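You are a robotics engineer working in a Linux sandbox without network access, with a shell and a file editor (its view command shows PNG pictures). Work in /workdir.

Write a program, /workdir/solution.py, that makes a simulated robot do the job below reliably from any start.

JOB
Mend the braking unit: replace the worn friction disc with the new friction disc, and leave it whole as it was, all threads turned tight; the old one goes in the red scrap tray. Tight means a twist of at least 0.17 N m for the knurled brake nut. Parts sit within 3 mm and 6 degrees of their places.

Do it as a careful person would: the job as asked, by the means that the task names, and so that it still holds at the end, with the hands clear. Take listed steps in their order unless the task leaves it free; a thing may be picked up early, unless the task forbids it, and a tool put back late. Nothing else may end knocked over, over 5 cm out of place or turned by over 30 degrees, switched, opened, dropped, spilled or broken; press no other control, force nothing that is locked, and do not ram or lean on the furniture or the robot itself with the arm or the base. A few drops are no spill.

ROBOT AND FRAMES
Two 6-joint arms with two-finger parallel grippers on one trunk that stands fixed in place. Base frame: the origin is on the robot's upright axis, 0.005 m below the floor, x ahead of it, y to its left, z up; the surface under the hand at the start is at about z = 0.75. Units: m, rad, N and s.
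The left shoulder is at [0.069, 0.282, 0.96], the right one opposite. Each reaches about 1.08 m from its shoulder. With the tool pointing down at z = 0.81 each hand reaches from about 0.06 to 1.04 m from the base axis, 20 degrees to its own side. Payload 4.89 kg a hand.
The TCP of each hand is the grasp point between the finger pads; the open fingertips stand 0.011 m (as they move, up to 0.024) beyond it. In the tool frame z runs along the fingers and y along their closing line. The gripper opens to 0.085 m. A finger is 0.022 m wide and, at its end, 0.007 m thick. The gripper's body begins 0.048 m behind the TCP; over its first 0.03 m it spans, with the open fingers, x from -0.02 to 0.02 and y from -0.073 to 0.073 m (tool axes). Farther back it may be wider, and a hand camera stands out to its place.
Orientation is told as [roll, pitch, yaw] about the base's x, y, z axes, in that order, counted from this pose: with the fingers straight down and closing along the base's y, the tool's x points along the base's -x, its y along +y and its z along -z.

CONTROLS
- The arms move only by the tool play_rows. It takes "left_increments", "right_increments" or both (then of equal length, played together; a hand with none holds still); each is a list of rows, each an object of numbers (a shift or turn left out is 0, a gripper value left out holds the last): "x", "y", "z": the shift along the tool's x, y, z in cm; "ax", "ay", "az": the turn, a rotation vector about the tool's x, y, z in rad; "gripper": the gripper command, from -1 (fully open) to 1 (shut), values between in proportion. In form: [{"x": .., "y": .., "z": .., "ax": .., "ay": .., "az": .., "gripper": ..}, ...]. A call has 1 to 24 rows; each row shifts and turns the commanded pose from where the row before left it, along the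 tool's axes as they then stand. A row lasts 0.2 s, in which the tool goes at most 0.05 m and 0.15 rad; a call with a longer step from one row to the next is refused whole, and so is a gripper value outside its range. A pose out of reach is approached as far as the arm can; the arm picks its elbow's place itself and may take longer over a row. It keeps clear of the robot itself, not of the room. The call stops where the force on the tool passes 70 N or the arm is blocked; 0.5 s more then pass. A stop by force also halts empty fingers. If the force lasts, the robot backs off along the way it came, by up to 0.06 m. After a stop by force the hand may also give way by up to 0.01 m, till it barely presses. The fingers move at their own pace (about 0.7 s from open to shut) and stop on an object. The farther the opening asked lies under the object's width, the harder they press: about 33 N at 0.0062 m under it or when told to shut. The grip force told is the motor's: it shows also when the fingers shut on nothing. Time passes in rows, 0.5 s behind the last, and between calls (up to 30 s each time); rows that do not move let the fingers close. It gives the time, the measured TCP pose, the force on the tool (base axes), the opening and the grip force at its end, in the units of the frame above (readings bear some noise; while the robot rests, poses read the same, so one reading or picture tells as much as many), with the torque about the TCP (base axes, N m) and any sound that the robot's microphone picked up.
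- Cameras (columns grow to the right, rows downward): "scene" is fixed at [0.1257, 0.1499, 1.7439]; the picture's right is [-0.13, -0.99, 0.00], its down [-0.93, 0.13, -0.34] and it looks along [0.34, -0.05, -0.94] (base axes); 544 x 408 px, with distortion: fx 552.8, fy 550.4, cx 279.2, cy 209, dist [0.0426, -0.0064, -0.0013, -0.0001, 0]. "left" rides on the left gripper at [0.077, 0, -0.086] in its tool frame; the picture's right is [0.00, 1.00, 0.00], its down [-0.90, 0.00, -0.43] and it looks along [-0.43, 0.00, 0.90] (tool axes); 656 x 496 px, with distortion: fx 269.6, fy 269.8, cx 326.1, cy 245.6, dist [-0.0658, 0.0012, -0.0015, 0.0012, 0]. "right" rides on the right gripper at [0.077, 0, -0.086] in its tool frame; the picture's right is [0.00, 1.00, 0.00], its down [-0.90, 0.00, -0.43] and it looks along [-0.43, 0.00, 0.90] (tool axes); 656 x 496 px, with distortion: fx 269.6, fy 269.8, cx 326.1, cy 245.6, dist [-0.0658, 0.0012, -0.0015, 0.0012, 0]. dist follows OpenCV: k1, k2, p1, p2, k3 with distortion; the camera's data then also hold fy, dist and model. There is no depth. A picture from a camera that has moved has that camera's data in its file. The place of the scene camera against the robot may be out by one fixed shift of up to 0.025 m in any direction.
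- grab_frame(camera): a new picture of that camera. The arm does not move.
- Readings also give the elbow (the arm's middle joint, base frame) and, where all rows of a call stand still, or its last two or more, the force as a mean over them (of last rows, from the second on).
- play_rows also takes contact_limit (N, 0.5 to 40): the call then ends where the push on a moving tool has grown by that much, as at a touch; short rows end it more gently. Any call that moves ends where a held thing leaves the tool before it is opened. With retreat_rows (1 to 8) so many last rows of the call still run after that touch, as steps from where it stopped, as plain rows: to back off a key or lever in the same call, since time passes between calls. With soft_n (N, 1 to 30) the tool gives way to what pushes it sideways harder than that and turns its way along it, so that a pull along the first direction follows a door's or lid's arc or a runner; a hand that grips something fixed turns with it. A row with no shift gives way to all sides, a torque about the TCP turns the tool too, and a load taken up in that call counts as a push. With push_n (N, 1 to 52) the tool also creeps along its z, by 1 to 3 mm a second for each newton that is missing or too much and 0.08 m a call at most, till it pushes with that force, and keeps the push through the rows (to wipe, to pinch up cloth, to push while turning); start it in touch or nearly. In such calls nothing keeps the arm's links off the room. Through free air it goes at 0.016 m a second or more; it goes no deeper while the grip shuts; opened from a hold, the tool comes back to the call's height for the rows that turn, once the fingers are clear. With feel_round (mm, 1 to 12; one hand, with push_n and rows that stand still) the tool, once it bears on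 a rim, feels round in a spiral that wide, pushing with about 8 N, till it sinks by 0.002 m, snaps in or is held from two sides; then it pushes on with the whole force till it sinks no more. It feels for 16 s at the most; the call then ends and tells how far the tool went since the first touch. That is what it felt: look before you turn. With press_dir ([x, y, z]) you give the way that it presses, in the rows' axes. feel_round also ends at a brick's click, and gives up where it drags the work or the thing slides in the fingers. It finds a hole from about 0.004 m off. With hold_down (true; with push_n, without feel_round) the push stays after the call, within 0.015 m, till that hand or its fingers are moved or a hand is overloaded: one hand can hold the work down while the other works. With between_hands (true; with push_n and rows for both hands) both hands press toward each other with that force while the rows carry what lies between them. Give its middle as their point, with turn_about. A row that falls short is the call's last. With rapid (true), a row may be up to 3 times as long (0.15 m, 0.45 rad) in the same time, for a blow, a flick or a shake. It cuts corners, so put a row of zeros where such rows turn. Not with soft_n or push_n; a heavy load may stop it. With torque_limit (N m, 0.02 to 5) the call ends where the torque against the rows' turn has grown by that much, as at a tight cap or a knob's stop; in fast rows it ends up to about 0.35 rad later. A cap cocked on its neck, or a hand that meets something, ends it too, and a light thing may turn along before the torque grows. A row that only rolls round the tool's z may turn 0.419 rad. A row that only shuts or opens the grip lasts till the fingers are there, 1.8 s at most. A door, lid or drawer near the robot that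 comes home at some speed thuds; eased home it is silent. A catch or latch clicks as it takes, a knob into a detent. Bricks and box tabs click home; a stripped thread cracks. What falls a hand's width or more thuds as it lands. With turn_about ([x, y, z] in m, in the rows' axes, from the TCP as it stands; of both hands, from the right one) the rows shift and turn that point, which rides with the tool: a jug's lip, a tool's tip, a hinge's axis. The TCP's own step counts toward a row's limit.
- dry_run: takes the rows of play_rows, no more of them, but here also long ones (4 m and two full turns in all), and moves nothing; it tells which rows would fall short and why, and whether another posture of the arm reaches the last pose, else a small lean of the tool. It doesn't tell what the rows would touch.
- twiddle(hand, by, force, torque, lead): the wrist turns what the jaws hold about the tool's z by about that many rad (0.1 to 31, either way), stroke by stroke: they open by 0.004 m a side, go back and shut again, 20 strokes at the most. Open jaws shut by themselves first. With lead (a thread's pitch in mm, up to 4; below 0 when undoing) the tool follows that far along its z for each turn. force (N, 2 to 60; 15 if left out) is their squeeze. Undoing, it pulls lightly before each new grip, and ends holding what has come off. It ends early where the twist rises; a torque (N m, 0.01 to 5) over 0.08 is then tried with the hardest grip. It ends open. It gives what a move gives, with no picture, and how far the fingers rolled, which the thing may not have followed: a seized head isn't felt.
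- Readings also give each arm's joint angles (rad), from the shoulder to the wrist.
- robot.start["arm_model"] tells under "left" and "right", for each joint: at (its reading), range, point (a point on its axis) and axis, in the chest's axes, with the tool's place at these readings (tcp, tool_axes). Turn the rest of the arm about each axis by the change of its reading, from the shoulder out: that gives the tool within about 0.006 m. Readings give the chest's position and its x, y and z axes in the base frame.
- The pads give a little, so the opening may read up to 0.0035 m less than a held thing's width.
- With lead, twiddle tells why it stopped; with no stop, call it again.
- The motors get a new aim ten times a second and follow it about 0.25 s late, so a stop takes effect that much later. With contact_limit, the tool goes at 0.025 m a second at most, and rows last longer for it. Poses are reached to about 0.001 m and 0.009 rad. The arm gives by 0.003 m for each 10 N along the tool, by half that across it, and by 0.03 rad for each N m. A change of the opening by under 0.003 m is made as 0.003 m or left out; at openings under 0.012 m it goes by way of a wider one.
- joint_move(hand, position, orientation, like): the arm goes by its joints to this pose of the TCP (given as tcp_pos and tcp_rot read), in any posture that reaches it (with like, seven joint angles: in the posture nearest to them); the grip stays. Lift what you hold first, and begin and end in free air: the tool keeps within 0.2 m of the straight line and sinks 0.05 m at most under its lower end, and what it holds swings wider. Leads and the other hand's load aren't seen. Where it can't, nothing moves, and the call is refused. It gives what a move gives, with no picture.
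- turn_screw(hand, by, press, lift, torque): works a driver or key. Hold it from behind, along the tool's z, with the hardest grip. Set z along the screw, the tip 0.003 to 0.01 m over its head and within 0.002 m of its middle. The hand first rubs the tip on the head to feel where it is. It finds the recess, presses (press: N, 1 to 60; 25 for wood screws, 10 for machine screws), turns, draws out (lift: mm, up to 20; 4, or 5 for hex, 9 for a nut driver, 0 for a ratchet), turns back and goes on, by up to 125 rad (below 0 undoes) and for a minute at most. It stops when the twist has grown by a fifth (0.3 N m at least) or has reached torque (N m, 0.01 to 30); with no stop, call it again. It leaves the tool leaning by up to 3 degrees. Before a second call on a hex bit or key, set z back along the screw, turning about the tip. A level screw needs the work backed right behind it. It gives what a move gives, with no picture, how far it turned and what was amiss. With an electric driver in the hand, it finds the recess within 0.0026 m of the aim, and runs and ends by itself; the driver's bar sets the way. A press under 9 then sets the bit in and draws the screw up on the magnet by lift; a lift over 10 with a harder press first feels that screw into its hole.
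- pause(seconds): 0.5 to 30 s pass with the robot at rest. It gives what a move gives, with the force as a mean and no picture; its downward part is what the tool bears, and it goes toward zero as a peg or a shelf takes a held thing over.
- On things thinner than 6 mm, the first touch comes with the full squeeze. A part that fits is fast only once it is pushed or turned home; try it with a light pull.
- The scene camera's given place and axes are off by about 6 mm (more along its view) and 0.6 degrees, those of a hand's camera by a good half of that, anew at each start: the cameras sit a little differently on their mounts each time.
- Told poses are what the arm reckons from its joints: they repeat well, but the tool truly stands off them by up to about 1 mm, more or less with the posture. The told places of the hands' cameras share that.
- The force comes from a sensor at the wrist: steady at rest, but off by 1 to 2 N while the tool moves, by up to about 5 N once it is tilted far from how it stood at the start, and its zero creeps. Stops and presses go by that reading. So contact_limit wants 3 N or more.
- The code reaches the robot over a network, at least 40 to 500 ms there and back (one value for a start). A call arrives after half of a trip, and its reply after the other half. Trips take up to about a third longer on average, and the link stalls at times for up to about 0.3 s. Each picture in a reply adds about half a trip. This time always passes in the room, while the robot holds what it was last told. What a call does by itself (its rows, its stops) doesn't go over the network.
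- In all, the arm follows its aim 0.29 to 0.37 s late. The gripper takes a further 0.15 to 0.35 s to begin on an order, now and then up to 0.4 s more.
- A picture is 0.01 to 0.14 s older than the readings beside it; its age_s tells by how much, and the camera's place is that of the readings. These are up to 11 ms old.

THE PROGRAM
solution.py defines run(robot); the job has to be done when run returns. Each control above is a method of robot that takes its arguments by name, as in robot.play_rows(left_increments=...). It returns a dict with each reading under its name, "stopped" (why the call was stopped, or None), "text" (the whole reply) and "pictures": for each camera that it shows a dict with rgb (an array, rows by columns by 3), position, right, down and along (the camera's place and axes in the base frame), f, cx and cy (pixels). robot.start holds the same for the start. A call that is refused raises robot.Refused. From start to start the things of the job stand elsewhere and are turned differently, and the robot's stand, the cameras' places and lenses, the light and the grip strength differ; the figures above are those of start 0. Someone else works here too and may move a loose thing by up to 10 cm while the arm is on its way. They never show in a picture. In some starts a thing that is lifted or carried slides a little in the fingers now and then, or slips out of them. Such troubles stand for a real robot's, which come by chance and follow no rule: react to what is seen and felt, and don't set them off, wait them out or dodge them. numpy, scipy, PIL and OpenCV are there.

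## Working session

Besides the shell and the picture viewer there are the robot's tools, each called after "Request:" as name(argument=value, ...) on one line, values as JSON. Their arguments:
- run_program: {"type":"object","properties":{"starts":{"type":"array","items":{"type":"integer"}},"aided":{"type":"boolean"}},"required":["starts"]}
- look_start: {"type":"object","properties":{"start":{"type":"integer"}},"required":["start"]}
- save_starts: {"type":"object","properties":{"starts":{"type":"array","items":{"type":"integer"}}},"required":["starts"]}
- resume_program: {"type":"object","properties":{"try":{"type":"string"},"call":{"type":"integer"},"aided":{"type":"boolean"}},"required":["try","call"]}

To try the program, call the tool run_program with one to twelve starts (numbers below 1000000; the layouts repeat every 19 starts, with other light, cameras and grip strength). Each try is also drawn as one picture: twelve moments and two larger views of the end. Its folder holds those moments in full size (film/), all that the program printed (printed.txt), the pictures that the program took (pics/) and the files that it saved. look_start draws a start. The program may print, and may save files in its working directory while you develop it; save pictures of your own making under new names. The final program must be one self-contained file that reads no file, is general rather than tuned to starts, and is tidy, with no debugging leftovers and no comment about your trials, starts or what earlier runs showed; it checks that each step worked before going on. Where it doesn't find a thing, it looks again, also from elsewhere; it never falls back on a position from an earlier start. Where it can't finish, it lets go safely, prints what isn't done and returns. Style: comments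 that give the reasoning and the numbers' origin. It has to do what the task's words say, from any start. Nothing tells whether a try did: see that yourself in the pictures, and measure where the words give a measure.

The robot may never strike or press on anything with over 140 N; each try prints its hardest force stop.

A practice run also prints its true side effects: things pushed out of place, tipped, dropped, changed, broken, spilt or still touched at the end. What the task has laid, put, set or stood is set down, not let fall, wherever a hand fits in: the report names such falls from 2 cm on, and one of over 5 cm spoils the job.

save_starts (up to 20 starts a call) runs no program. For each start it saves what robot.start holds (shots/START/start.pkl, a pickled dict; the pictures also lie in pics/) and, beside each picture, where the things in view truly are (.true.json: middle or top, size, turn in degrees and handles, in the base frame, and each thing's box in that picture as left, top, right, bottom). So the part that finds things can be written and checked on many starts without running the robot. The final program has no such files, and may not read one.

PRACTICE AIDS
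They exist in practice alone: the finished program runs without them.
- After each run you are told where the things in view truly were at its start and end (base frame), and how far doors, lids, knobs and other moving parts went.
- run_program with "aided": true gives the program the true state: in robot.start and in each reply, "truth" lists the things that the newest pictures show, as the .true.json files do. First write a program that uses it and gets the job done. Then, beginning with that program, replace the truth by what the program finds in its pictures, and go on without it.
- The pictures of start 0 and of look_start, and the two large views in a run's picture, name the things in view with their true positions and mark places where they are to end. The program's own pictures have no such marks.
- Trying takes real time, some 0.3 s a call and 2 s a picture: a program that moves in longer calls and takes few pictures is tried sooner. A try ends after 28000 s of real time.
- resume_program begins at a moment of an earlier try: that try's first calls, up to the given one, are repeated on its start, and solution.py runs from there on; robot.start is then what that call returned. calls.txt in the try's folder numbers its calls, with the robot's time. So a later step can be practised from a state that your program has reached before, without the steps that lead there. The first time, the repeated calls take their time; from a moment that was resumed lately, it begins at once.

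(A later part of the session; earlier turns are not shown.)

View /workdir/runs/002_start0/film.png

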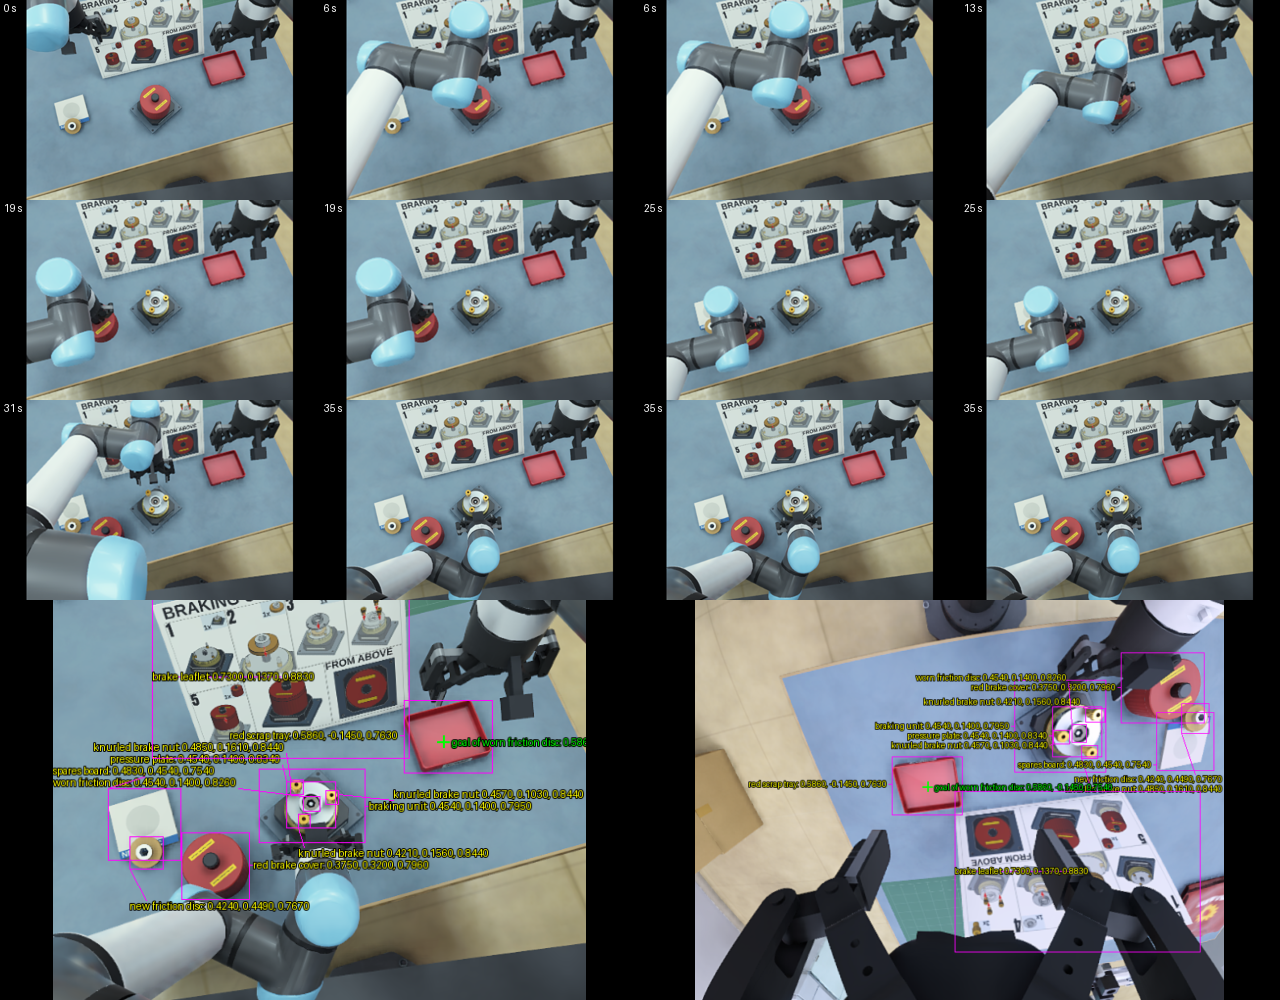

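```bash
cd /workdir; cat > tmp/mont.py <<'E'
import sys,cv2,numpy as np,pickle
# usage: mont.py out cols scale [rot] files...
out,cols,sc=sys.argv[1],int(sys.argv[2]),float(sys.argv[3])
fs=sys.argv[4:]; rot=False; crop=None
while fs[0]=='rot' or fs[0].startswith('crop='):
    if fs[0]=='rot': rot=True
    else: crop=list(map(int,fs[0][5:].split(',')))
    fs=fs[1:]
ims=[]
for f in fs:
    im=cv2.imread(f) if not f.endswith('pkl') else pickle.load(open(f,'rb'))['pic']['rgb'][...,::-1].copy()
    if crop: im=im[crop[1]:crop[3],crop[0]:crop[2]]
    if rot: im=im[::-1,::-1].copy()
    im=cv2.resize(im,None,fx=sc,fy=sc,interpolation=cv2.INTER_CUBIC if sc>1 else cv2.INTER_AREA)
    if ims and im.shape!=ims[0].shape: im=cv2.resize(im,ims[0].shape[1::-1])
    cv2.putText(im,f.split('/')[-1],(3,14),0,0.5,(0,255,255),1); ims.append(im)
while len(ims)%cols: ims.append(ims[0]*0)
cv2.imwrite(out,np.vstack([np.hstack(ims[i:i+cols]) for i in range(0,len(ims),cols)]))
E
R=runs/002_start0; python3 tmp/mont.py tmp/a.png 2 1.3 rot $R/leaf0.pkl $R/leaf1.pkl $R/cover.pkl $R/knob.pkl; python3 tmp/mont.py tmp/b.png 2 2.2 crop=130,60,530,400 $R/in?.pkl
```

```text
(no output)
```

View /workdir/tmp/a.png

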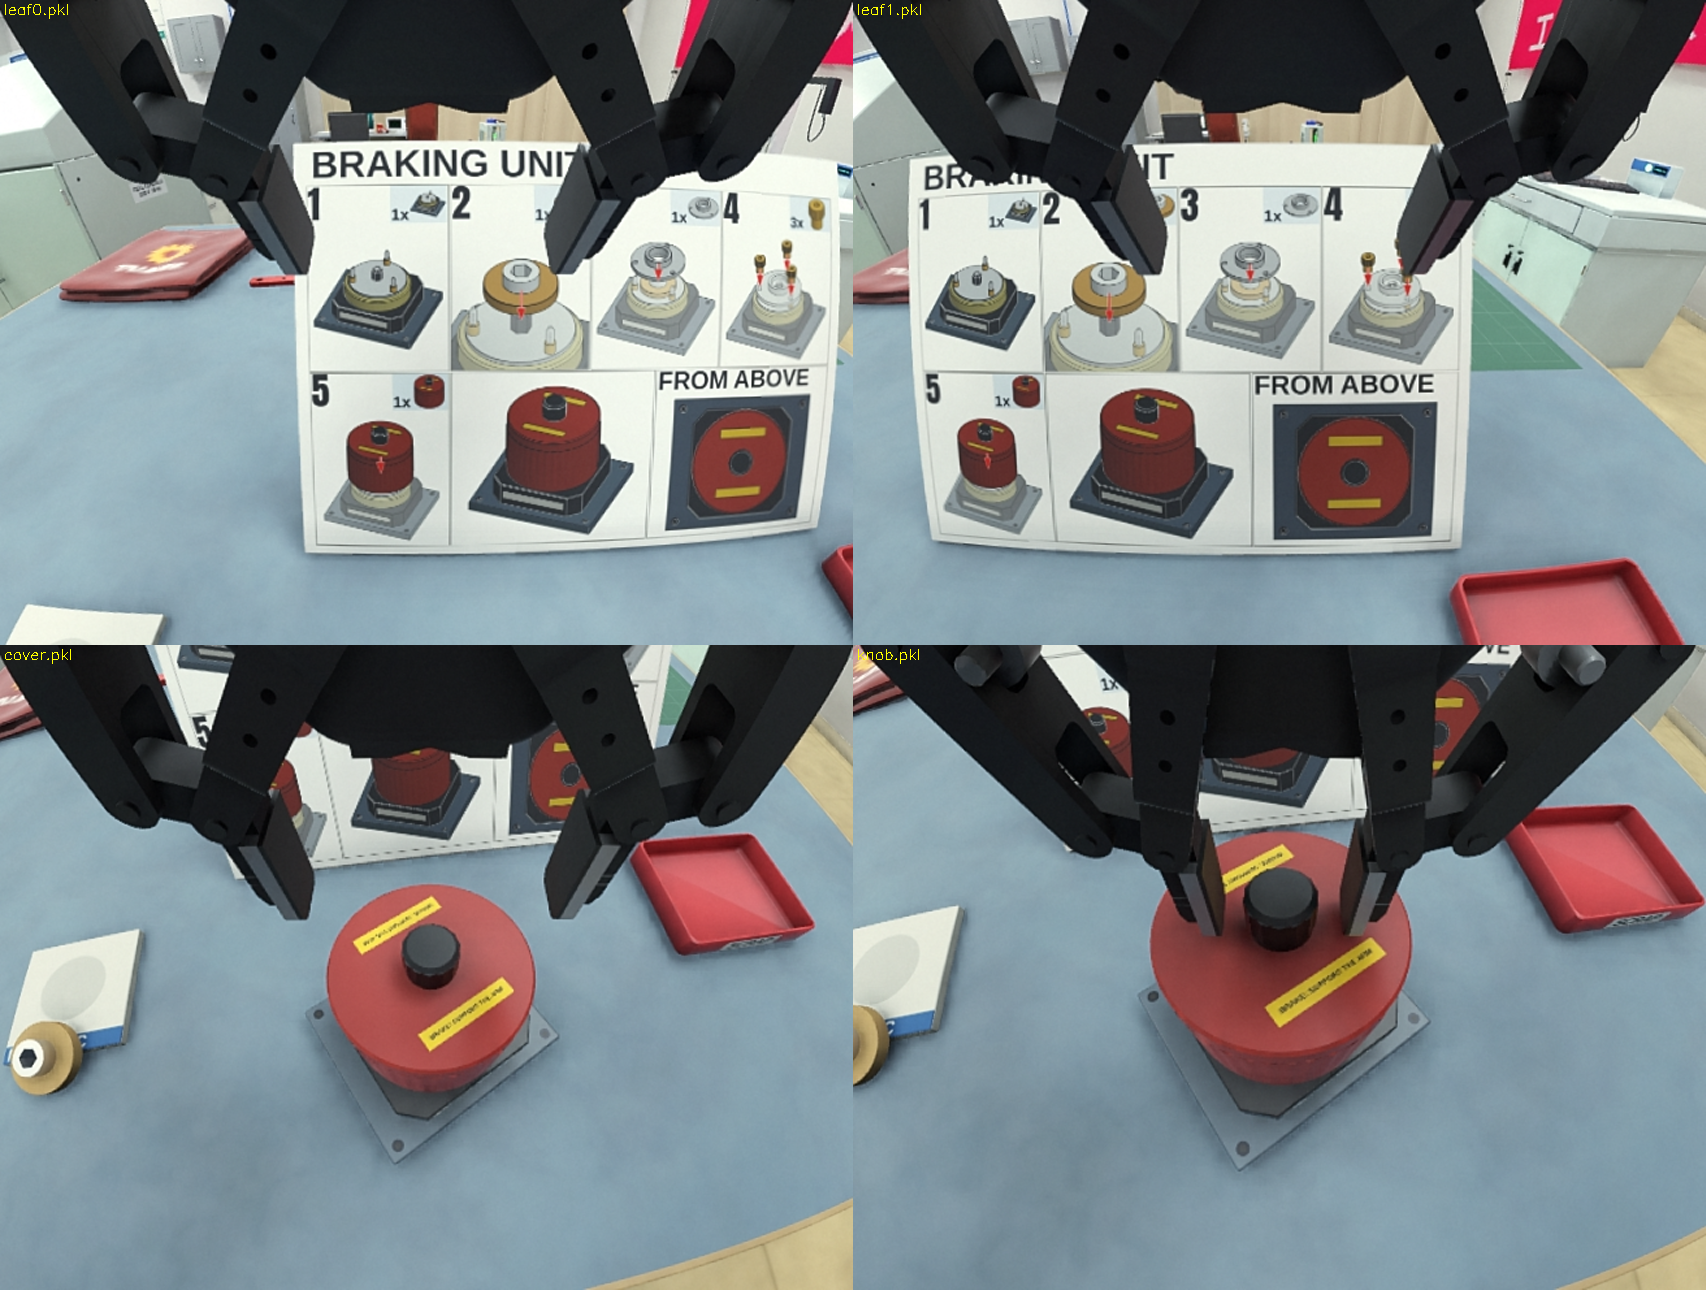

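View /workdir/tmp/b.png

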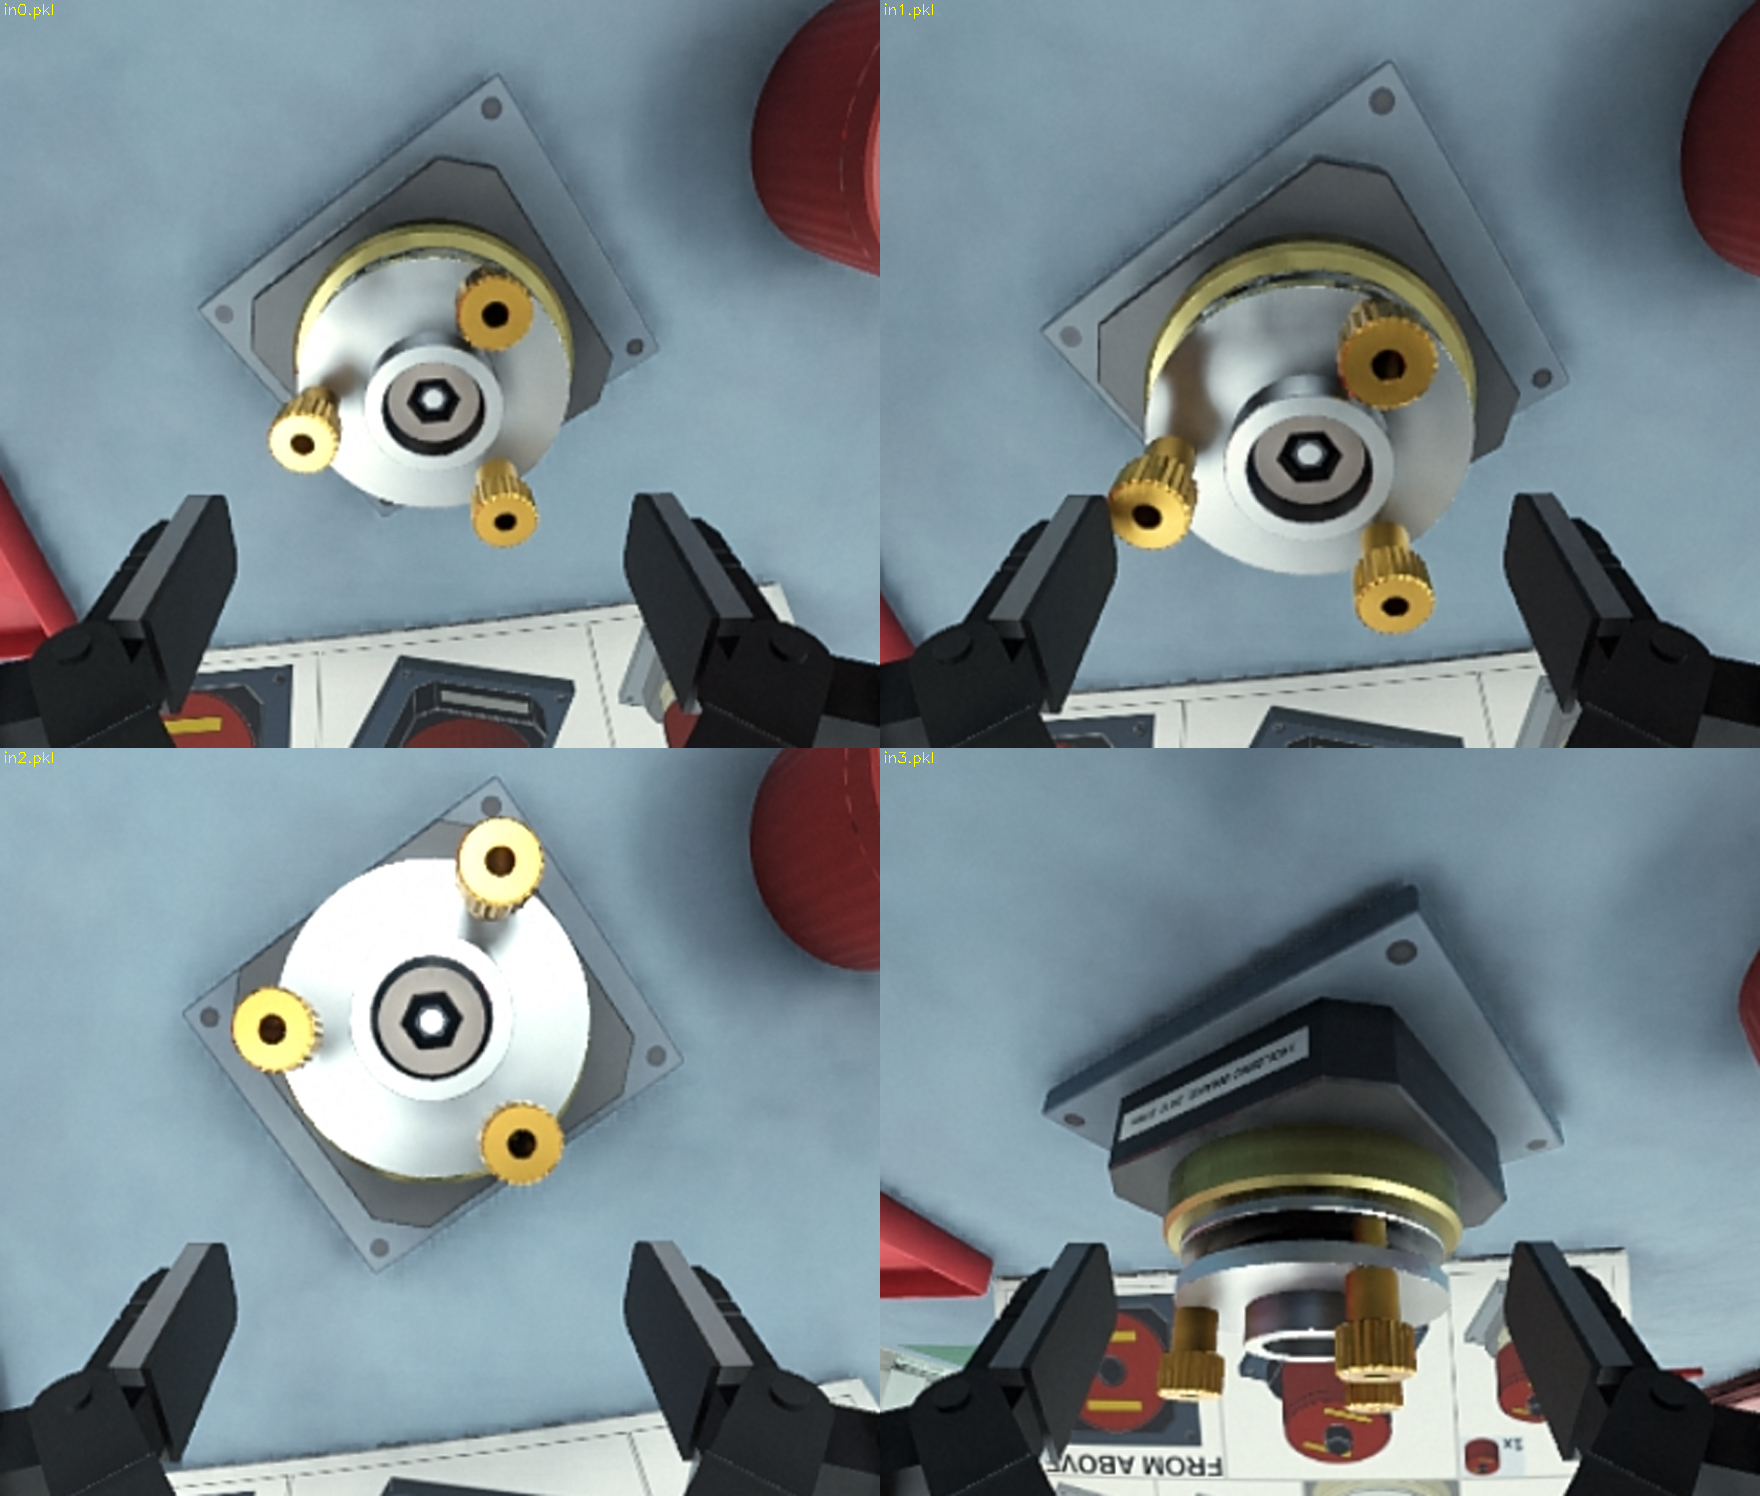

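```bash
cd /workdir; cat > dev/lib0.py <<'E'
import numpy as np, cv2, json, pickle
from scipy.spatial.transform import Rotation as Rot
np.set_printoptions(precision=4,suppress=True,linewidth=200)
R0=np.diag([-1.,1.,-1.])
def rpy(r=0,p=0,y=0): return Rot.from_euler('xyz',[r,p,y]).as_matrix()@R0
class Arm:
    def __init__(s,robot,side):
        s.r=robot; s.side=side; s.take(robot.pause(seconds=0.5)); s.sync()
    def sync(s): s.cp=s.p.copy(); s.cR=s.R.copy()
    def take(s,d):
        s.d=d
        s.p=np.array(d[s.side+'_tcp_pos']); s.R=rpy(*d[s.side+'_tcp_rot'])
        s.F=np.array(d[s.side+'_ft_force']); s.T=np.array(d[s.side+'_torque']); s.gap=d[s.side+'_finger_gap']
        return d
    def say(s,t=''):
        d=s.d
        extra=[l for l in d['text'].split('\n') if not l.startswith(('left_','right_','chest','clock','left joints','right joints'))]
        print(t,'t',d['clock'],'p',s.p,'e',(s.p-s.cp)*1000,'rot',d[s.side+'_tcp_rot'],'F',s.F,'T',s.T,'gap',s.gap,'gf',d[s.side+'_grasp_force'],'q6',d[s.side+'_joint angles'][-1],extra)
    def play(s,rows,**k):
        return s.take(s.r.play_rows(**{s.side+'_increments':rows},**k))
    def rows(s,p,R,step=0.04,rstep=0.13):
        p=np.array(p,float); rv=Rot.from_matrix(s.cR.T@R).as_rotvec()
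        n=int(max(1,np.ceil(np.linalg.norm(p-s.cp)/step),np.ceil(np.linalg.norm(rv)/rstep)))
        out=[];Rc=s.cR
        for i in range(n):
            d=Rc.T@(p-s.cp)/n*100
            out.append(dict(x=d[0],y=d[1],z=d[2],ax=rv[0]/n,ay=rv[1]/n,az=rv[2]/n))
            Rc=Rc@Rot.from_rotvec(rv/n).as_matrix()
        return [{k:float(v) for k,v in r.items()} for r in out]
    def go(s,p,R=None,step=0.04,rstep=0.13,still=0,**k):
        R=s.cR if R is None else R
        rows=s.rows(p,R,step,rstep)+[dict(x=0.)]*still
        s.cp=np.array(p,float); s.cR=R
        for i in range(0,len(rows),24):
            d=s.play(rows[i:i+24],**k)
            if d['stopped']: s.sync(); break
        return d
    def pause(s,t=0.5): return s.take(s.r.pause(seconds=t))
    def grip(s,w):
        return s.play([dict(gripper=float(np.clip(1-2*w/0.085,-1,1)))])
    def snap(s,name):
        d=s.r.grab_frame(camera=s.side)
        pickle.dump(dict(pic=d['pictures'][s.side],truth=d.get('truth'),p=s.p,R=s.R,gap=s.gap),open(f'{name}.pkl','wb'))
        return d
def things(d,n): return [t for t in d['truth'] if t['name']==n and 'centre' in t]
def thing(d,n): return things(d,n)[0]
E
cat > dev/e2.py <<'E'
def run(robot):
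    L=Arm(robot,'left')
    d=L.snap('x'); u=thing(d,'braking unit'); c=np.array(u['centre']); tz=u['foot_top_z'][0]
    nuts=[np.array(t['centre']) for t in things(d,'knurled brake nut')]
    k=0
    for yaw,pitch,roll,h in [(0,0,0,0.15),(-0.8,0,0.3,0.18),(-1.6,0,0,0.15),(-2.4,0,0,0.15),(-0.8,0.3,0,0.2),(0,0,0,0.25),(0.8,0,-0.3,0.18),(1.6,0,0,0.15),(2.4,0,0,0.15),(0.8,-0.3,0,0.18),(0,0,0,0.15)]:
        R=rpy(roll,pitch,yaw); t=np.array([c[0],c[1],tz+0.1])
        L.go(t-R[:,2]*(h-0.1),R,still=2); L.say('view'); L.snap(f'cal{k}'); k+=1
    def tn(name):
        d=L.snap(name); print('   ',[(t['centre'],t['yaw'],t['tilt']) for t in things(d,'knurled brake nut')])
    n=nuts[0]
    L.grip(0.034)
    L.go([n[0],n[1],tz+0.14],rpy(0,0,-1.5),still=2); L.say('over'); tn('n0')
    L.go([n[0],n[1],tz+0.120],still=2); L.say('down'); tn('n1')
    L.grip(0); L.say('grip'); tn('n2')
    y=-1.5
    for i in range(8):
        y+=0.04 if i<4 else 0.7
        L.go(L.cp,rpy(0,0,y),rstep=0.14); L.say('turn')
    tn('n3')
    L.grip(0.03); L.go(L.cp,rpy(0,0,0),rstep=0.14); L.say('back')
    for i in range(6):
        L.take(robot.twiddle(hand='left',by=-6.28,force=30,lead=-1.0)); L.say('tw'); L.sync(); tn(f't{i}')
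        if L.gap<0.022: break
    L.go(L.cp+[0,0,0.03],step=0.005); L.say('up'); tn('up')
E
cat dev/lib0.py dev/e2.py > solution.py
```

```text
(no output)
```

Request:
resume_program(try="002_start0", call=20, aided=true)

```text
start 0: the program ran to its end; ended at 301 s after 56 calls; force stops 0; side effects: hbrake nut0 is still touched; picture: runs/003_start0/film.png
truly, at the start (base frame, m): braking unit middle [0.454, 0.14, 0.795], turned -55.0 degrees; new friction disc middle [0.424, 0.449, 0.767], turned 122.0 degrees; red brake cover middle [0.454, 0.14, 0.839], turned -55.0 degrees; red scrap tray top [0.586, -0.145, 0.754], turned -82.0 degrees; brake leaflet middle [0.73, 0.137, 0.883], turned -82.0 degrees; spares board middle [0.483, 0.454, 0.754], turned -78.0 degrees; red scrap tray middle [0.586, -0.145, 0.763], turned -82.0 degrees
truly, at the end (base frame, m): braking unit middle [0.454, 0.14, 0.795], turned -55.0 degrees; new friction disc middle [0.424, 0.449, 0.767], turned 122.0 degrees; pressure plate middle [0.454, 0.14, 0.834], turned -55.0 degrees; knurled brake nut middle [0.484, 0.161, 0.884], turned 55.0 degrees; knurled brake nut middle [0.421, 0.156, 0.844], turned -55.0 degrees; knurled brake nut middle [0.457, 0.103, 0.844], turned -55.0 degrees; red brake cover middle [0.375, 0.32, 0.796], turned -56.0 degrees; worn friction disc middle [0.454, 0.14, 0.826], turned -55.0 degrees; red scrap tray top [0.586, -0.145, 0.754], turned -82.0 degrees; brake leaflet middle [0.73, 0.137, 0.883], turned -82.0 degrees; spares board middle [0.483, 0.454, 0.754], turned -78.0 degrees; red scrap tray middle [0.586, -0.145, 0.763], turned -82.0 degrees
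8712] e [-0.6  1.1  1.2] rot [0.003, -0.004, 1.459] F [-4.3  3.7  4.3] T [ 0.02  0.05 -0.03] gap 0.02 gf 32.7 q6 1.735 []
    [([0.485, 0.161, 0.845], 114.0, 0), ([0.421, 0.156, 0.844], -55.0, 0), ([0.457, 0.103, 0.844], -55.0, 0)]
back t 85.5 p [0.4852 0.1609 0.8704] e [ 0.2 -0.1  0.4] rot [0.0, -0.004, 0.004] F [-0.1 -0.3  0.2] T [ 0.05 -0.02  0.01] gap 0.0301 gf 0.2 q6 0.279 []
tw t 122.9 p [0.4848 0.1613 0.8718] e [-0.2  0.3  1.8] rot [0.003, -0.009, 0.002] F [ 0.3  0.4 -0.4] T [-0.07  0.04  0.01] gap 0.0295 gf 0.1 q6 0.278 ['fingers rolled: -6.283', 'strokes: 4']
    [([0.485, 0.161, 0.846], 113.0, 0), ([0.421, 0.156, 0.844], -55.0, 0), ([0.457, 0.103, 0.844], -55.0, 0)]
tw t 161.4 p [0.4839 0.1614 0.8732] e [-0.9  0.1  1.4] rot [0.009, -0.007, -0.004] F [-0.1  0.1  0.6] T [-0.03 -0.02 -0.01] gap 0.0308 gf 0.2 q6 0.278 ['fingers rolled: -6.283', 'strokes: 4']
    [([0.485, 0.161, 0.847], 111.0, 0), ([0.421, 0.156, 0.844], -55.0, 0), ([0.457, 0.103, 0.844], -55.0, 0)]
tw t 199.7 p [0.4839 0.1613 0.8743] e [ 0.  -0.1  1.1] rot [0.019, -0.012, -0.005] F [ 0.2 -0.1 -0.1] T [0.01 0.02 0.01] gap 0.0304 gf 0.1 q6 0.281 ['fingers rolled: -6.283', 'strokes: 4']
    [([0.485, 0.161, 0.848], 107.0, 0), ([0.421, 0.156, 0.844], -55.0, 0), ([0.457, 0.103, 0.844], -55.0, 0)]
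tw t 237.4 p [0.4843 0.1613 0.8755] e [0.4 0.  1.2] rot [0.026, -0.014, -0.005] F [-0.8  0.3 -0.5] T [-0.04 -0.13  0.01] gap 0.0295 gf 0.0 q6 0.284 ['fingers rolled: -6.283', 'strokes: 4']
    [([0.485, 0.161, 0.849], 106.0, 0), ([0.421, 0.156, 0.844], -55.0, 0), ([0.457, 0.103, 0.844], -55.0, 0)]
tw t 275.8 p [0.4843 0.1609 0.8762] e [ 0.  -0.4  0.7] rot [0.033, -0.019, -0.009] F [0.4 0.2 0.3] T [-0.03  0.05  0.  ] gap 0.0295 gf 0.1 q6 0.286 ['fingers rolled: -6.283', 'strokes: 4']
    [([0.485, 0.161, 0.85], 105.0, 0), ([0.421, 0.156, 0.844], -55.0, 0), ([0.457, 0.103, 0.844], -55.0, 0)]
tw t 298.8 p [0.4834 0.1603 0.8816] e [-0.9 -0.6  5.4] rot [-0.024, -0.024, 2.269] F [ 0.2 -0.2 -0.4] T [0.04 0.02 0.01] gap 0.0196 gf 33.1 q6 2.562 ['fingers rolled: -5.411', 'strokes: 3', 'stopped: it has come off its thread and is still held']
    [([0.484, 0.161, 0.855], 55.0, 3), ([0.421, 0.156, 0.844], -55.0, 0), ([0.457, 0.103, 0.844], -55.0, 0)]
up t 301.2 p [0.4833 0.1605 0.9122] e [-0.1  0.2  0.6] rot [-0.024, -0.024, 2.269] F [ 0.8 -0.2 -0.6] T [0.04 0.11 0.01] gap 0.0193 gf 33.1 q6 2.562 []
    [([0.484, 0.161, 0.884], 55.0, 2), ([0.421, 0.156, 0.844], -55.0, 0), ([0.457, 0.103, 0.844], -55.0, 0)]
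```

```bash
cd /workdir; head -30 runs/003_start0/printed.txt | cut -c1-200; R=runs/003_start0; python3 tmp/mont.py tmp/a.png 4 1.1 crop=130,60,530,400 $R/cal?.pkl $R/n0.pkl $R/n1.pkl;  python3 tmp/mont.py tmp/b.png 3 2.5 crop=220,180,440,380 $R/n2.pkl $R/t5.pkl $R/up.pkl
```

```text
view t 30.9 p [0.4541 0.1398 0.8999] e [ 0.1 -0.2 -0.1] rot [0.0, -0.004, 0.002] F [-0.1 -0.5  0.8] T [ 0.07 -0.02  0.  ] gap 0.0848 gf 0.1 q6 0.34 []
view t 33.6 p [0.4373 0.1243 0.9264] e [ 0.2595  0.7713 -0.0269] rot [0.297, 0.0, -0.794] F [ 1.4 -0.5  0.5] T [0.04 0.2  0.07] gap 0.0848 gf 0.0 q6 -0.278 []
view t 36.4 p [0.4538 0.1399 0.9002] e [-0.2 -0.1  0.2] rot [0.002, -0.002, -1.597] F [ 0.5  0.  -0.2] T [-0.01  0.06  0.01] gap 0.0848 gf 0.1 q6 -1.26 []
view t 39.1 p [0.4541 0.1402 0.9004] e [0.1 0.2 0.4] rot [0.002, -0.004, -2.398] F [ 0.2  0.9 -0.2] T [-0.13  0.03  0.01] gap 0.0848 gf 0.1 q6 -2.063 []
view t 43.1 p [0.4748 0.1193 0.9456] e [0.2109 0.4993 0.0664] rot [0.0, 0.297, -0.799] F [-1.1 -0.8  0.7] T [ 0.08 -0.17 -0.06] gap 0.0848 gf 0.1 q6 -0.368 []
view t 45.8 p [0.4546 0.1405 1.0001] e [0.6 0.5 0.1] rot [-0.001, -0.004, 0.003] F [-0.7 -0.3  0.1] T [ 0.05 -0.1  -0.01] gap 0.0848 gf 0.1 q6 0.339 []
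view t 48.6 p [0.437  0.1569 0.9264] e [-0.0405  0.4287 -0.0269] rot [-0.3, 0.0, 0.807] F [ 0.2 -0.1  0.1] T [0.03 0.03 0.  ] gap 0.0848 gf 0.1 q6 1.054 []
view t 51.3 p [0.4541 0.14   0.9002] e [0.1 0.  0.2] rot [0.0, -0.002, 1.6] F [0.2 0.2 0.5] T [-0.02  0.03  0.01] gap 0.0848 gf 0.1 q6 1.937 []
view t 54.1 p [0.4541 0.14   0.9003] e [0.1 0.  0.3] rot [0.0, -0.002, 2.401] F [-0.2 -0.2 -0.2] T [ 0.03 -0.03  0.01] gap 0.0848 gf 0.1 q6 2.738 []
view t 58.1 p [0.4375 0.1228 0.9259] e [-0.0287 -0.2405 -0.5269] rot [-0.002, -0.302, 0.801] F [ 1.3 -0.1  1.3] T [-0.01  0.22  0.04] gap 0.0848 gf 0.0 q6 1.321 []
view t 60.9 p [0.4544 0.1397 0.8999] e [ 0.4 -0.3 -0.1] rot [0.002, -0.003, 0.002] F [-0.4 -0.2  1.4] T [ 0.02 -0.06  0.02] gap 0.0848 gf 0.1 q6 0.339 []
over t 66.2 p [0.4851 0.1611 0.8904] e [0.1 0.1 0.4] rot [0.0, -0.002, -1.496] F [-0.1  0.2  0.4] T [-0.03 -0.01  0.01] gap 0.0337 gf 0.0 q6 -1.223 []
    [([0.485, 0.161, 0.844], -55.0, 0), ([0.421, 0.156, 0.844], -55.0, 0), ([0.457, 0.103, 0.844], -55.0, 0)]
down t 67.7 p [0.4852 0.1611 0.8708] e [0.2 0.1 0.8] rot [0.0, -0.002, -1.496] F [ 0.1 -0.1  1.2] T [0.01 0.   0.01] gap 0.0337 gf 0.0 q6 -1.222 []
    [([0.485, 0.161, 0.844], -55.0, 0), ([0.421, 0.156, 0.844], -55.0, 0), ([0.457, 0.103, 0.844], -55.0, 0)]
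grip t 69.3 p [0.4845 0.1611 0.8706] e [-0.5  0.1  0.6] rot [-0.002, -0.002, -1.496] F [-2.  -0.4  1.3] T [ 0.    0.22 -0.01] gap 0.02 gf 33.0 q6 -1.222 []
    [([0.485, 0.161, 0.844], -55.0, 0), ([0.421, 0.156, 0.844], -55.0, 0)]
turn t 70.5 p [0.4845 0.1611 0.8706] e [-0.5  0.1  0.6] rot [-0.004, -0.002, -1.464] F [-3.9  0.7  0.7] T [-0.05 -0.01 -0.08] gap 0.02 gf 33.6 q6 -1.19 []
turn t 71.4 p [0.4845 0.1611 0.8706] e [-0.5  0.1  0.6] rot [-0.003, -0.002, -1.417] F [-4.6  0.9  0.5] T [-0.09 -0.09 -0.07] gap 0.02 gf 32.8 q6 -1.143 []
turn t 72.5 p [0.4845 0.1611 0.8706] e [-0.5  0.1  0.6] rot [-0.002, 0.0, -1.379] F [-4.6  0.5  0.8] T [ 0.   -0.09 -0.04] gap 0.02 gf 32.8 q6 -1.105 []
turn t 73.4 p [0.4846 0.1611 0.8706] e [-0.4  0.1  0.6] rot [-0.002, 0.0, -1.335] F [-4.4  1.   1.1] T [-0.07 -0.06 -0.03] gap 0.02 gf 33.0 q6 -1.061 []
turn t 75.2 p [0.4849 0.1613 0.8707] e [-0.1  0.3  0.7] rot [-0.002, 0.004, -0.639] F [-3.9  0.   1.2] T [ 0.08 -0.01 -0.01] gap 0.02 gf 33.2 q6 -0.365 []
turn t 77.0 p [0.485  0.1616 0.8708] e [0.  0.6 0.8] rot [0.0, -0.001, 0.061] F [-3.3  0.1  1.8] T [ 0.1   0.25 -0.01] gap 0.02 gf 32.7 q6 0.335 []
turn t 78.8 p [0.4848 0.162  0.8711] e [-0.2  1.   1.1] rot [0.002, 0.002, 0.759] F [-3.7  3.8  1.1] T [-0.03  0.01 -0.02] gap 0.02 gf 32.9 q6 1.033 []
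turn t 80.6 p [0.4844 0.1621 0.8712] e [-0.6  1.1  1.2] rot [0.003, -0.004, 1.459] F [-4.3  3.7  4.3] T [ 0.02  0.05 -0.03] gap 0.02 gf 32.7 q6 1.735 []
    [([0.485, 0.161, 0.845], 114.0, 0), ([0.421, 0.156, 0.844], -55.0, 0), ([0.457, 0.103, 0.844], -55.0, 0)]
back t 85.5 p [0.4852 0.1609 0.8704] e [ 0.2 -0.1  0.4] rot [0.0, -0.004, 0.004] F [-0.1 -0.3  0.2] T [ 0.05 -0.02  0.01] gap 0.0301 gf 0.2 q6 0.279 []
tw t 122.9 p [0.4848 0.1613 0.8718] e [-0.2  0.3  1.8] rot [0.003, -0.009, 0.002] F [ 0.3  0.4 -0.4] T [-0.07  0.04  0.01] gap 0.0295 gf 0.1 q6 0.278 ['fingers rolled: -6.283', 'strokes: 4']
    [([0.485, 0.161, 0.846], 113.0, 0), ([0.421, 0.156, 0.844], -55.0, 0), ([0.457, 0.103, 0.844], -55.0, 0)]
tw t 161.4 p [0.4839 0.1614 0.8732] e [-0.9  0.1  1.4] rot [0.009, -0.007, -0.004] F [-0.1  0.1  0.6] T [-0.03 -0.02 -0.01] gap 0.0308 gf 0.2 q6 0.278 ['fingers rolled: -6.283', 'strokes: 4']
```

View /workdir/tmp/a.png

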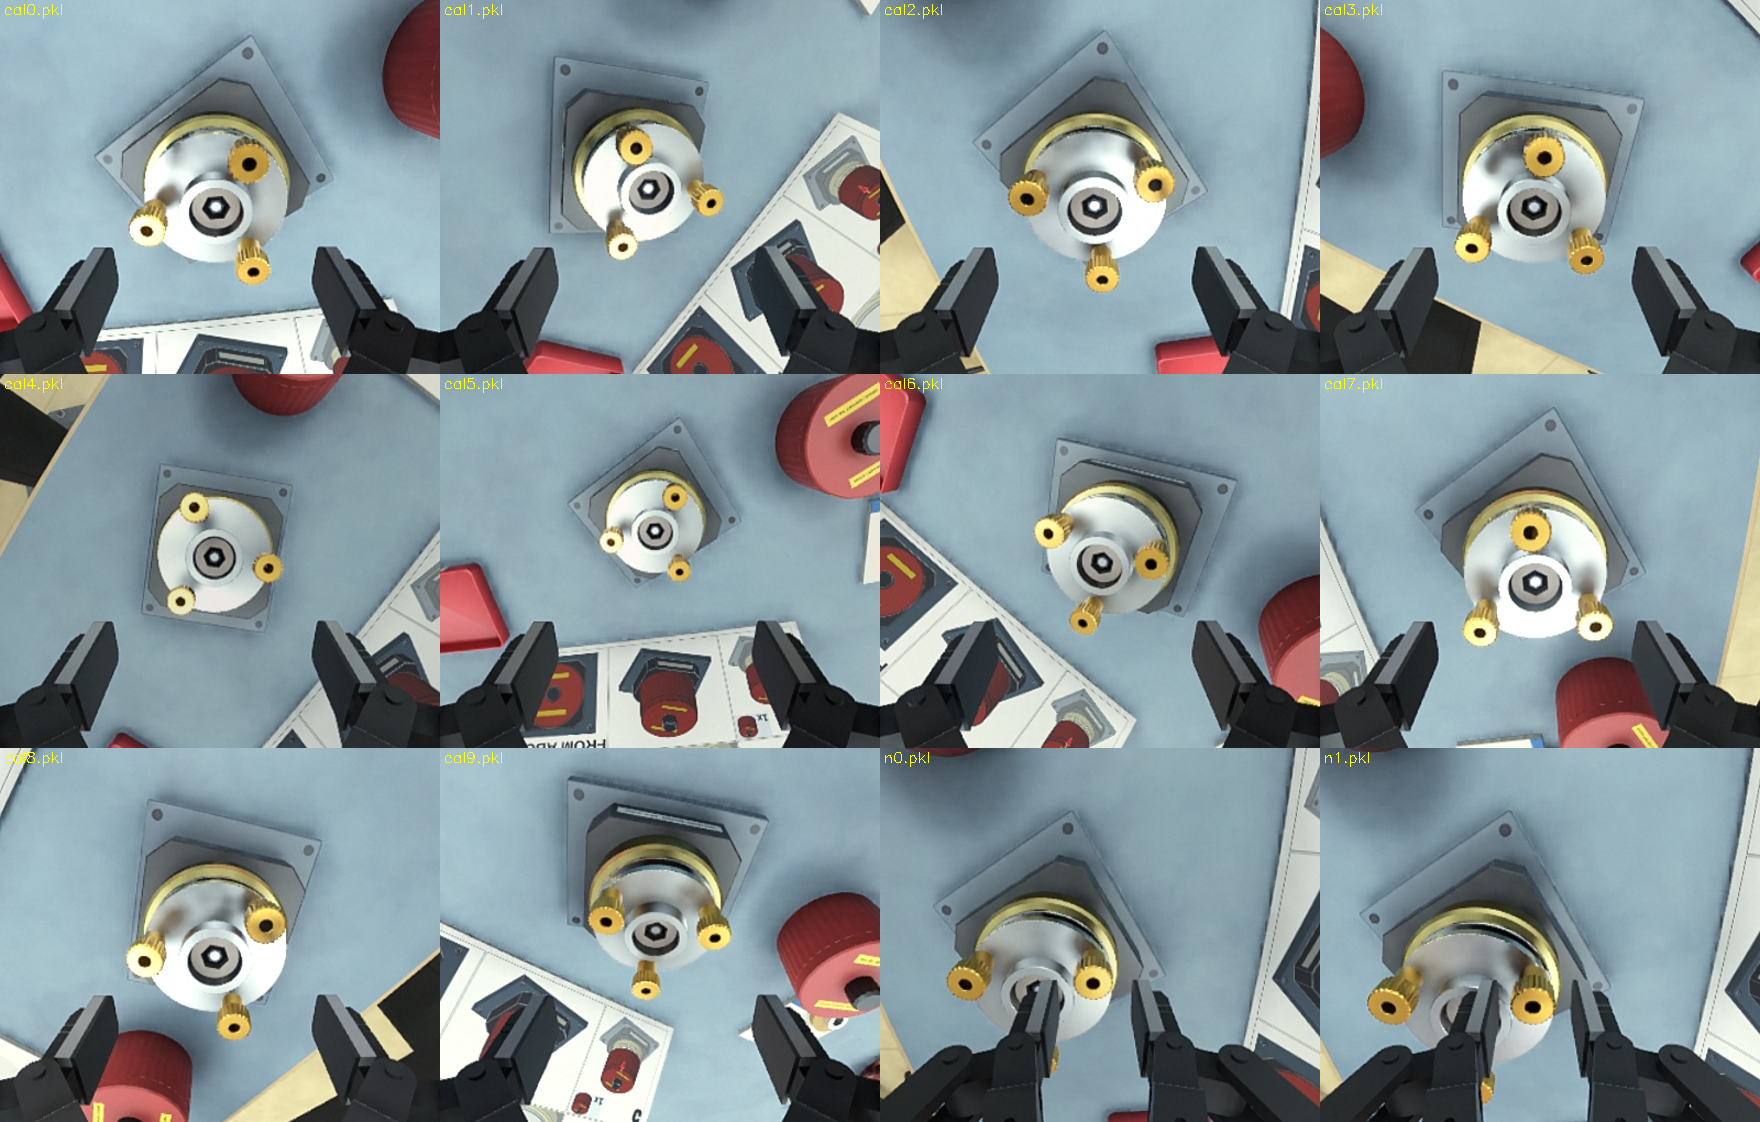

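View /workdir/tmp/b.png

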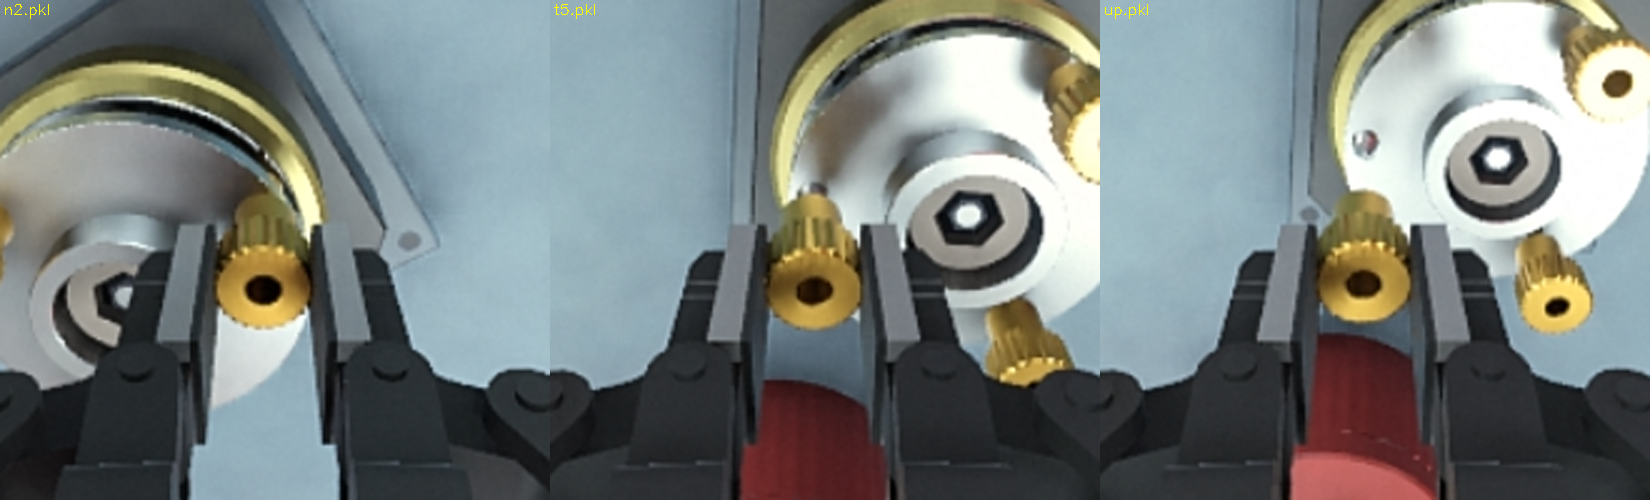

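```bash
cd /workdir; cat > dev/e3.py <<'E'
import time
def G(w): return float(np.clip(1-2*w/0.085,-1,1))
def run(robot):
    T0=time.time()
    L=Arm(robot,'left')
    d=L.snap('x'); u=thing(d,'braking unit'); c=np.array(u['centre']); tz=u['foot_top_z'][0]
    nuts=[np.array(t['centre']) for t in things(d,'knurled brake nut')]
    def tn(name,w='knurled brake nut'):
        d=L.snap(name); print('   ',round(time.time()-T0),[(t['centre'],t['yaw'],t['tilt']) for t in things(d,w)])
    spots=[(0.38,-0.0),(0.44,-0.02),(0.50,-0.01)]
    for k,n in enumerate(nuts):
        L.grip(0.032)
        L.go([n[0],n[1],tz+0.15],still=1)
        q6=L.d['left_joint angles'][-1]; y=L.d['left_tcp_rot'][2]
        dy=-2.8-q6; m=int(np.ceil(abs(dy)/0.41))
        L.play([dict(az=-dy/m)]*m); L.cR=Rot.from_rotvec([0,0,dy]).as_matrix()@L.cR
        L.go([n[0],n[1],tz+0.1195],still=1); L.say('down')
        for s in range(10):
            rows=[dict(gripper=1.)]+[dict(az=-0.4,z=-0.29/14)]*14+[dict(x=0.)]*2
            L.play(rows,rapid=True); L.cp[2]+=0.0029; L.say(f'stroke{s}')
            if L.F[2]>-2.5: L.cR=Rot.from_rotvec([0,0,5.6]).as_matrix()@L.cR; break
            rows=[dict(z=0.2),dict(gripper=G(0.03))]+[dict(az=0.4)]*14
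            L.play(rows); L.cp[2]-=0.002; L.say('   back')
        tn(f'off{k}')
        L.go(L.cp+[0,0,0.04],step=0.02); tn(f'up{k}')
        L.play([dict(az=0.4)]*7); L.cR=Rot.from_rotvec([0,0,-2.8]).as_matrix()@L.cR
        L.go([*spots[k],L.cp[2]]); L.go([*spots[k],tz+0.045]);
        L.go([*spots[k],tz+0.03],step=0.002,contact_limit=3); L.say('set')
        L.grip(0.035); L.go(L.cp+[0,0,0.03]); tn(f'parked{k}'); L.go(L.cp+[0,0,0.09])
    L.grip(0.06)
    yaw=np.radians(-55+90)
    L.go([c[0],c[1],tz+0.15],rpy(0,0,yaw),still=2); tn('plate0','pressure plate')
    L.go([c[0],c[1],tz+0.105],still=2); tn('plate1','pressure plate')
E
cat dev/lib0.py dev/e3.py > solution.py
```

```text
(no output)
```

Request:
resume_program(try="002_start0", call=20, aided=true)

```text
start 0: the program ran to its end; ended at 217 s after 79 calls; force stops 0; side effects: hbrake plate is still touched; hbrake nut1 is still touched; picture: runs/004_start0/film.png
truly, at the start (base frame, m): braking unit middle [0.454, 0.14, 0.795], turned -55.0 degrees; new friction disc middle [0.424, 0.449, 0.767], turned 122.0 degrees; red brake cover middle [0.454, 0.14, 0.839], turned -55.0 degrees; red scrap tray top [0.586, -0.145, 0.754], turned -82.0 degrees; brake leaflet middle [0.73, 0.137, 0.883], turned -82.0 degrees; spares board middle [0.483, 0.454, 0.754], turned -78.0 degrees; red scrap tray middle [0.586, -0.145, 0.763], turned -82.0 degrees
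truly, at the end (base frame, m): braking unit middle [0.453, 0.14, 0.795], turned -55.0 degrees; new friction disc middle [0.424, 0.449, 0.767], turned 122.0 degrees; pressure plate middle [0.453, 0.14, 0.834], turned -55.0 degrees; knurled brake nut middle [0.382, -0.001, 0.763], turned -131.0 degrees; knurled brake nut middle [0.42, 0.156, 0.845], turned -102.0 degrees; knurled brake nut middle [0.481, 0.043, 0.763], turned -131.0 degrees; red brake cover middle [0.375, 0.32, 0.796], turned -56.0 degrees; worn friction disc middle [0.454, 0.141, 0.826], turned -55.0 degrees; red scrap tray top [0.586, -0.145, 0.754], turned -82.0 degrees; brake leaflet middle [0.73, 0.137, 0.883], turned -82.0 degrees; red scrap tray middle [0.586, -0.145, 0.763], turned -82.0 degrees; spares board middle [0.483, 0.454, 0.754], turned -78.0 degrees
0.03  0.  ] gap 0.0295 gf 0.0 q6 -2.803 []
stroke1 t 152.9 p [0.457  0.1036 0.8714] e [ 0.   0.6 -1.9] rot [0.002, 0.002, 2.389] F [ 0.1  1.  -6.4] T [-0.04 -0.11  0.03] gap 0.02 gf 32.6 q6 2.796 []
   back t 157.2 p [0.4569 0.1034 0.871 ] e [-0.1  0.4 -0.3] rot [0.0, -0.004, 3.072] F [ 0.9 -0.4  0.3] T [ 0.07  0.11 -0.01] gap 0.0301 gf 0.0 q6 -2.805 []
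stroke2 t 162.0 p [0.4568 0.1037 0.8719] e [-0.2  0.7 -2.3] rot [0.0, -0.002, 2.393] F [-0.1  1.  -5.9] T [-0.18  0.01  0.03] gap 0.0196 gf 32.5 q6 2.8 []
   back t 166.2 p [0.4571 0.1035 0.8719] e [ 0.1  0.5 -0.3] rot [-0.002, -0.001, 3.072] F [ 0.1 -0.6 -0.2] T [ 0.08 -0.01  0.01] gap 0.0304 gf 0.1 q6 -2.806 []
stroke3 t 170.8 p [0.457  0.1038 0.8731] e [ 0.   0.8 -2. ] rot [0.004, 0.0, 2.391] F [ 0.6  0.9 -6.7] T [-0.03 -0.02  0.  ] gap 0.0196 gf 33.0 q6 2.794 []
   back t 175.1 p [0.457  0.1035 0.8727] e [ 0.   0.5 -0.4] rot [-0.002, -0.002, 3.07] F [ 0.7 -0.3  0.5] T [0.04 0.09 0.  ] gap 0.0304 gf 0.0 q6 -2.806 []
stroke4 t 179.7 p [0.4569 0.1039 0.8736] e [-0.1  0.9 -2.4] rot [0.002, -0.002, 2.396] F [ 0.8 -0.2 -4.7] T [0.07 0.1  0.02] gap 0.02 gf 33.0 q6 2.803 []
   back t 184.3 p [0.457  0.1034 0.8738] e [ 0.   0.4 -0.2] rot [-0.003, -0.003, 3.075] F [ 0.6 -0.3  0.2] T [0.03 0.09 0.  ] gap 0.0301 gf 0.2 q6 -2.801 []
stroke5 t 188.8 p [0.457  0.1035 0.8747] e [ 0.   0.5 -2.2] rot [0.002, -0.002, 2.397] F [ 0.4  1.  -6.6] T [-0.11  0.    0.03] gap 0.0196 gf 32.7 q6 2.803 []
   back t 193.2 p [0.4574 0.1036 0.874 ] e [ 0.4  0.6 -0.9] rot [-0.003, -0.003, 3.073] F [0.1 0.1 0.6] T [-0.02  0.    0.01] gap 0.0295 gf 0.1 q6 -2.803 []
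stroke6 t 197.9 p [0.4576 0.1034 0.8769] e [ 0.6  0.4 -0.9] rot [-0.002, 0.0, 2.394] F [0.8 0.5 0.2] T [ 0.07  0.01 -0.01] gap 0.0196 gf 33.3 q6 2.801 []
    243 [([0.382, -0.001, 0.763], -131.0, 0), ([0.42, 0.156, 0.845], -83.0, 0), ([0.457, 0.103, 0.852], 30.0, 2)]
    246 [([0.382, -0.001, 0.763], -131.0, 0), ([0.42, 0.156, 0.845], -83.0, 0), ([0.457, 0.103, 0.892], 30.0, 2)]
set t 206.6 p [0.4797 0.0431 0.7884] e [0. 0. 0.] rot [0.0, -0.002, -0.41] F [ 0.2 -0.4  0.4] T [0.05 0.01 0.01] gap 0.0196 gf 32.7 q6 0.082 ["stopped in row 5 (left hand): the force on the tool changed by as much as was asked; the commanded pose now lies on the row's line, as far along as the tool got"]
    257 [([0.382, -0.001, 0.763], -131.0, 0), ([0.42, 0.156, 0.845], -83.0, 0), ([0.481, 0.043, 0.763], -131.0, 0)]
    261 [([0.453, 0.14, 0.834], -55.0, 0)]
    265 [([0.453, 0.14, 0.834], -55.0, 0)]
```

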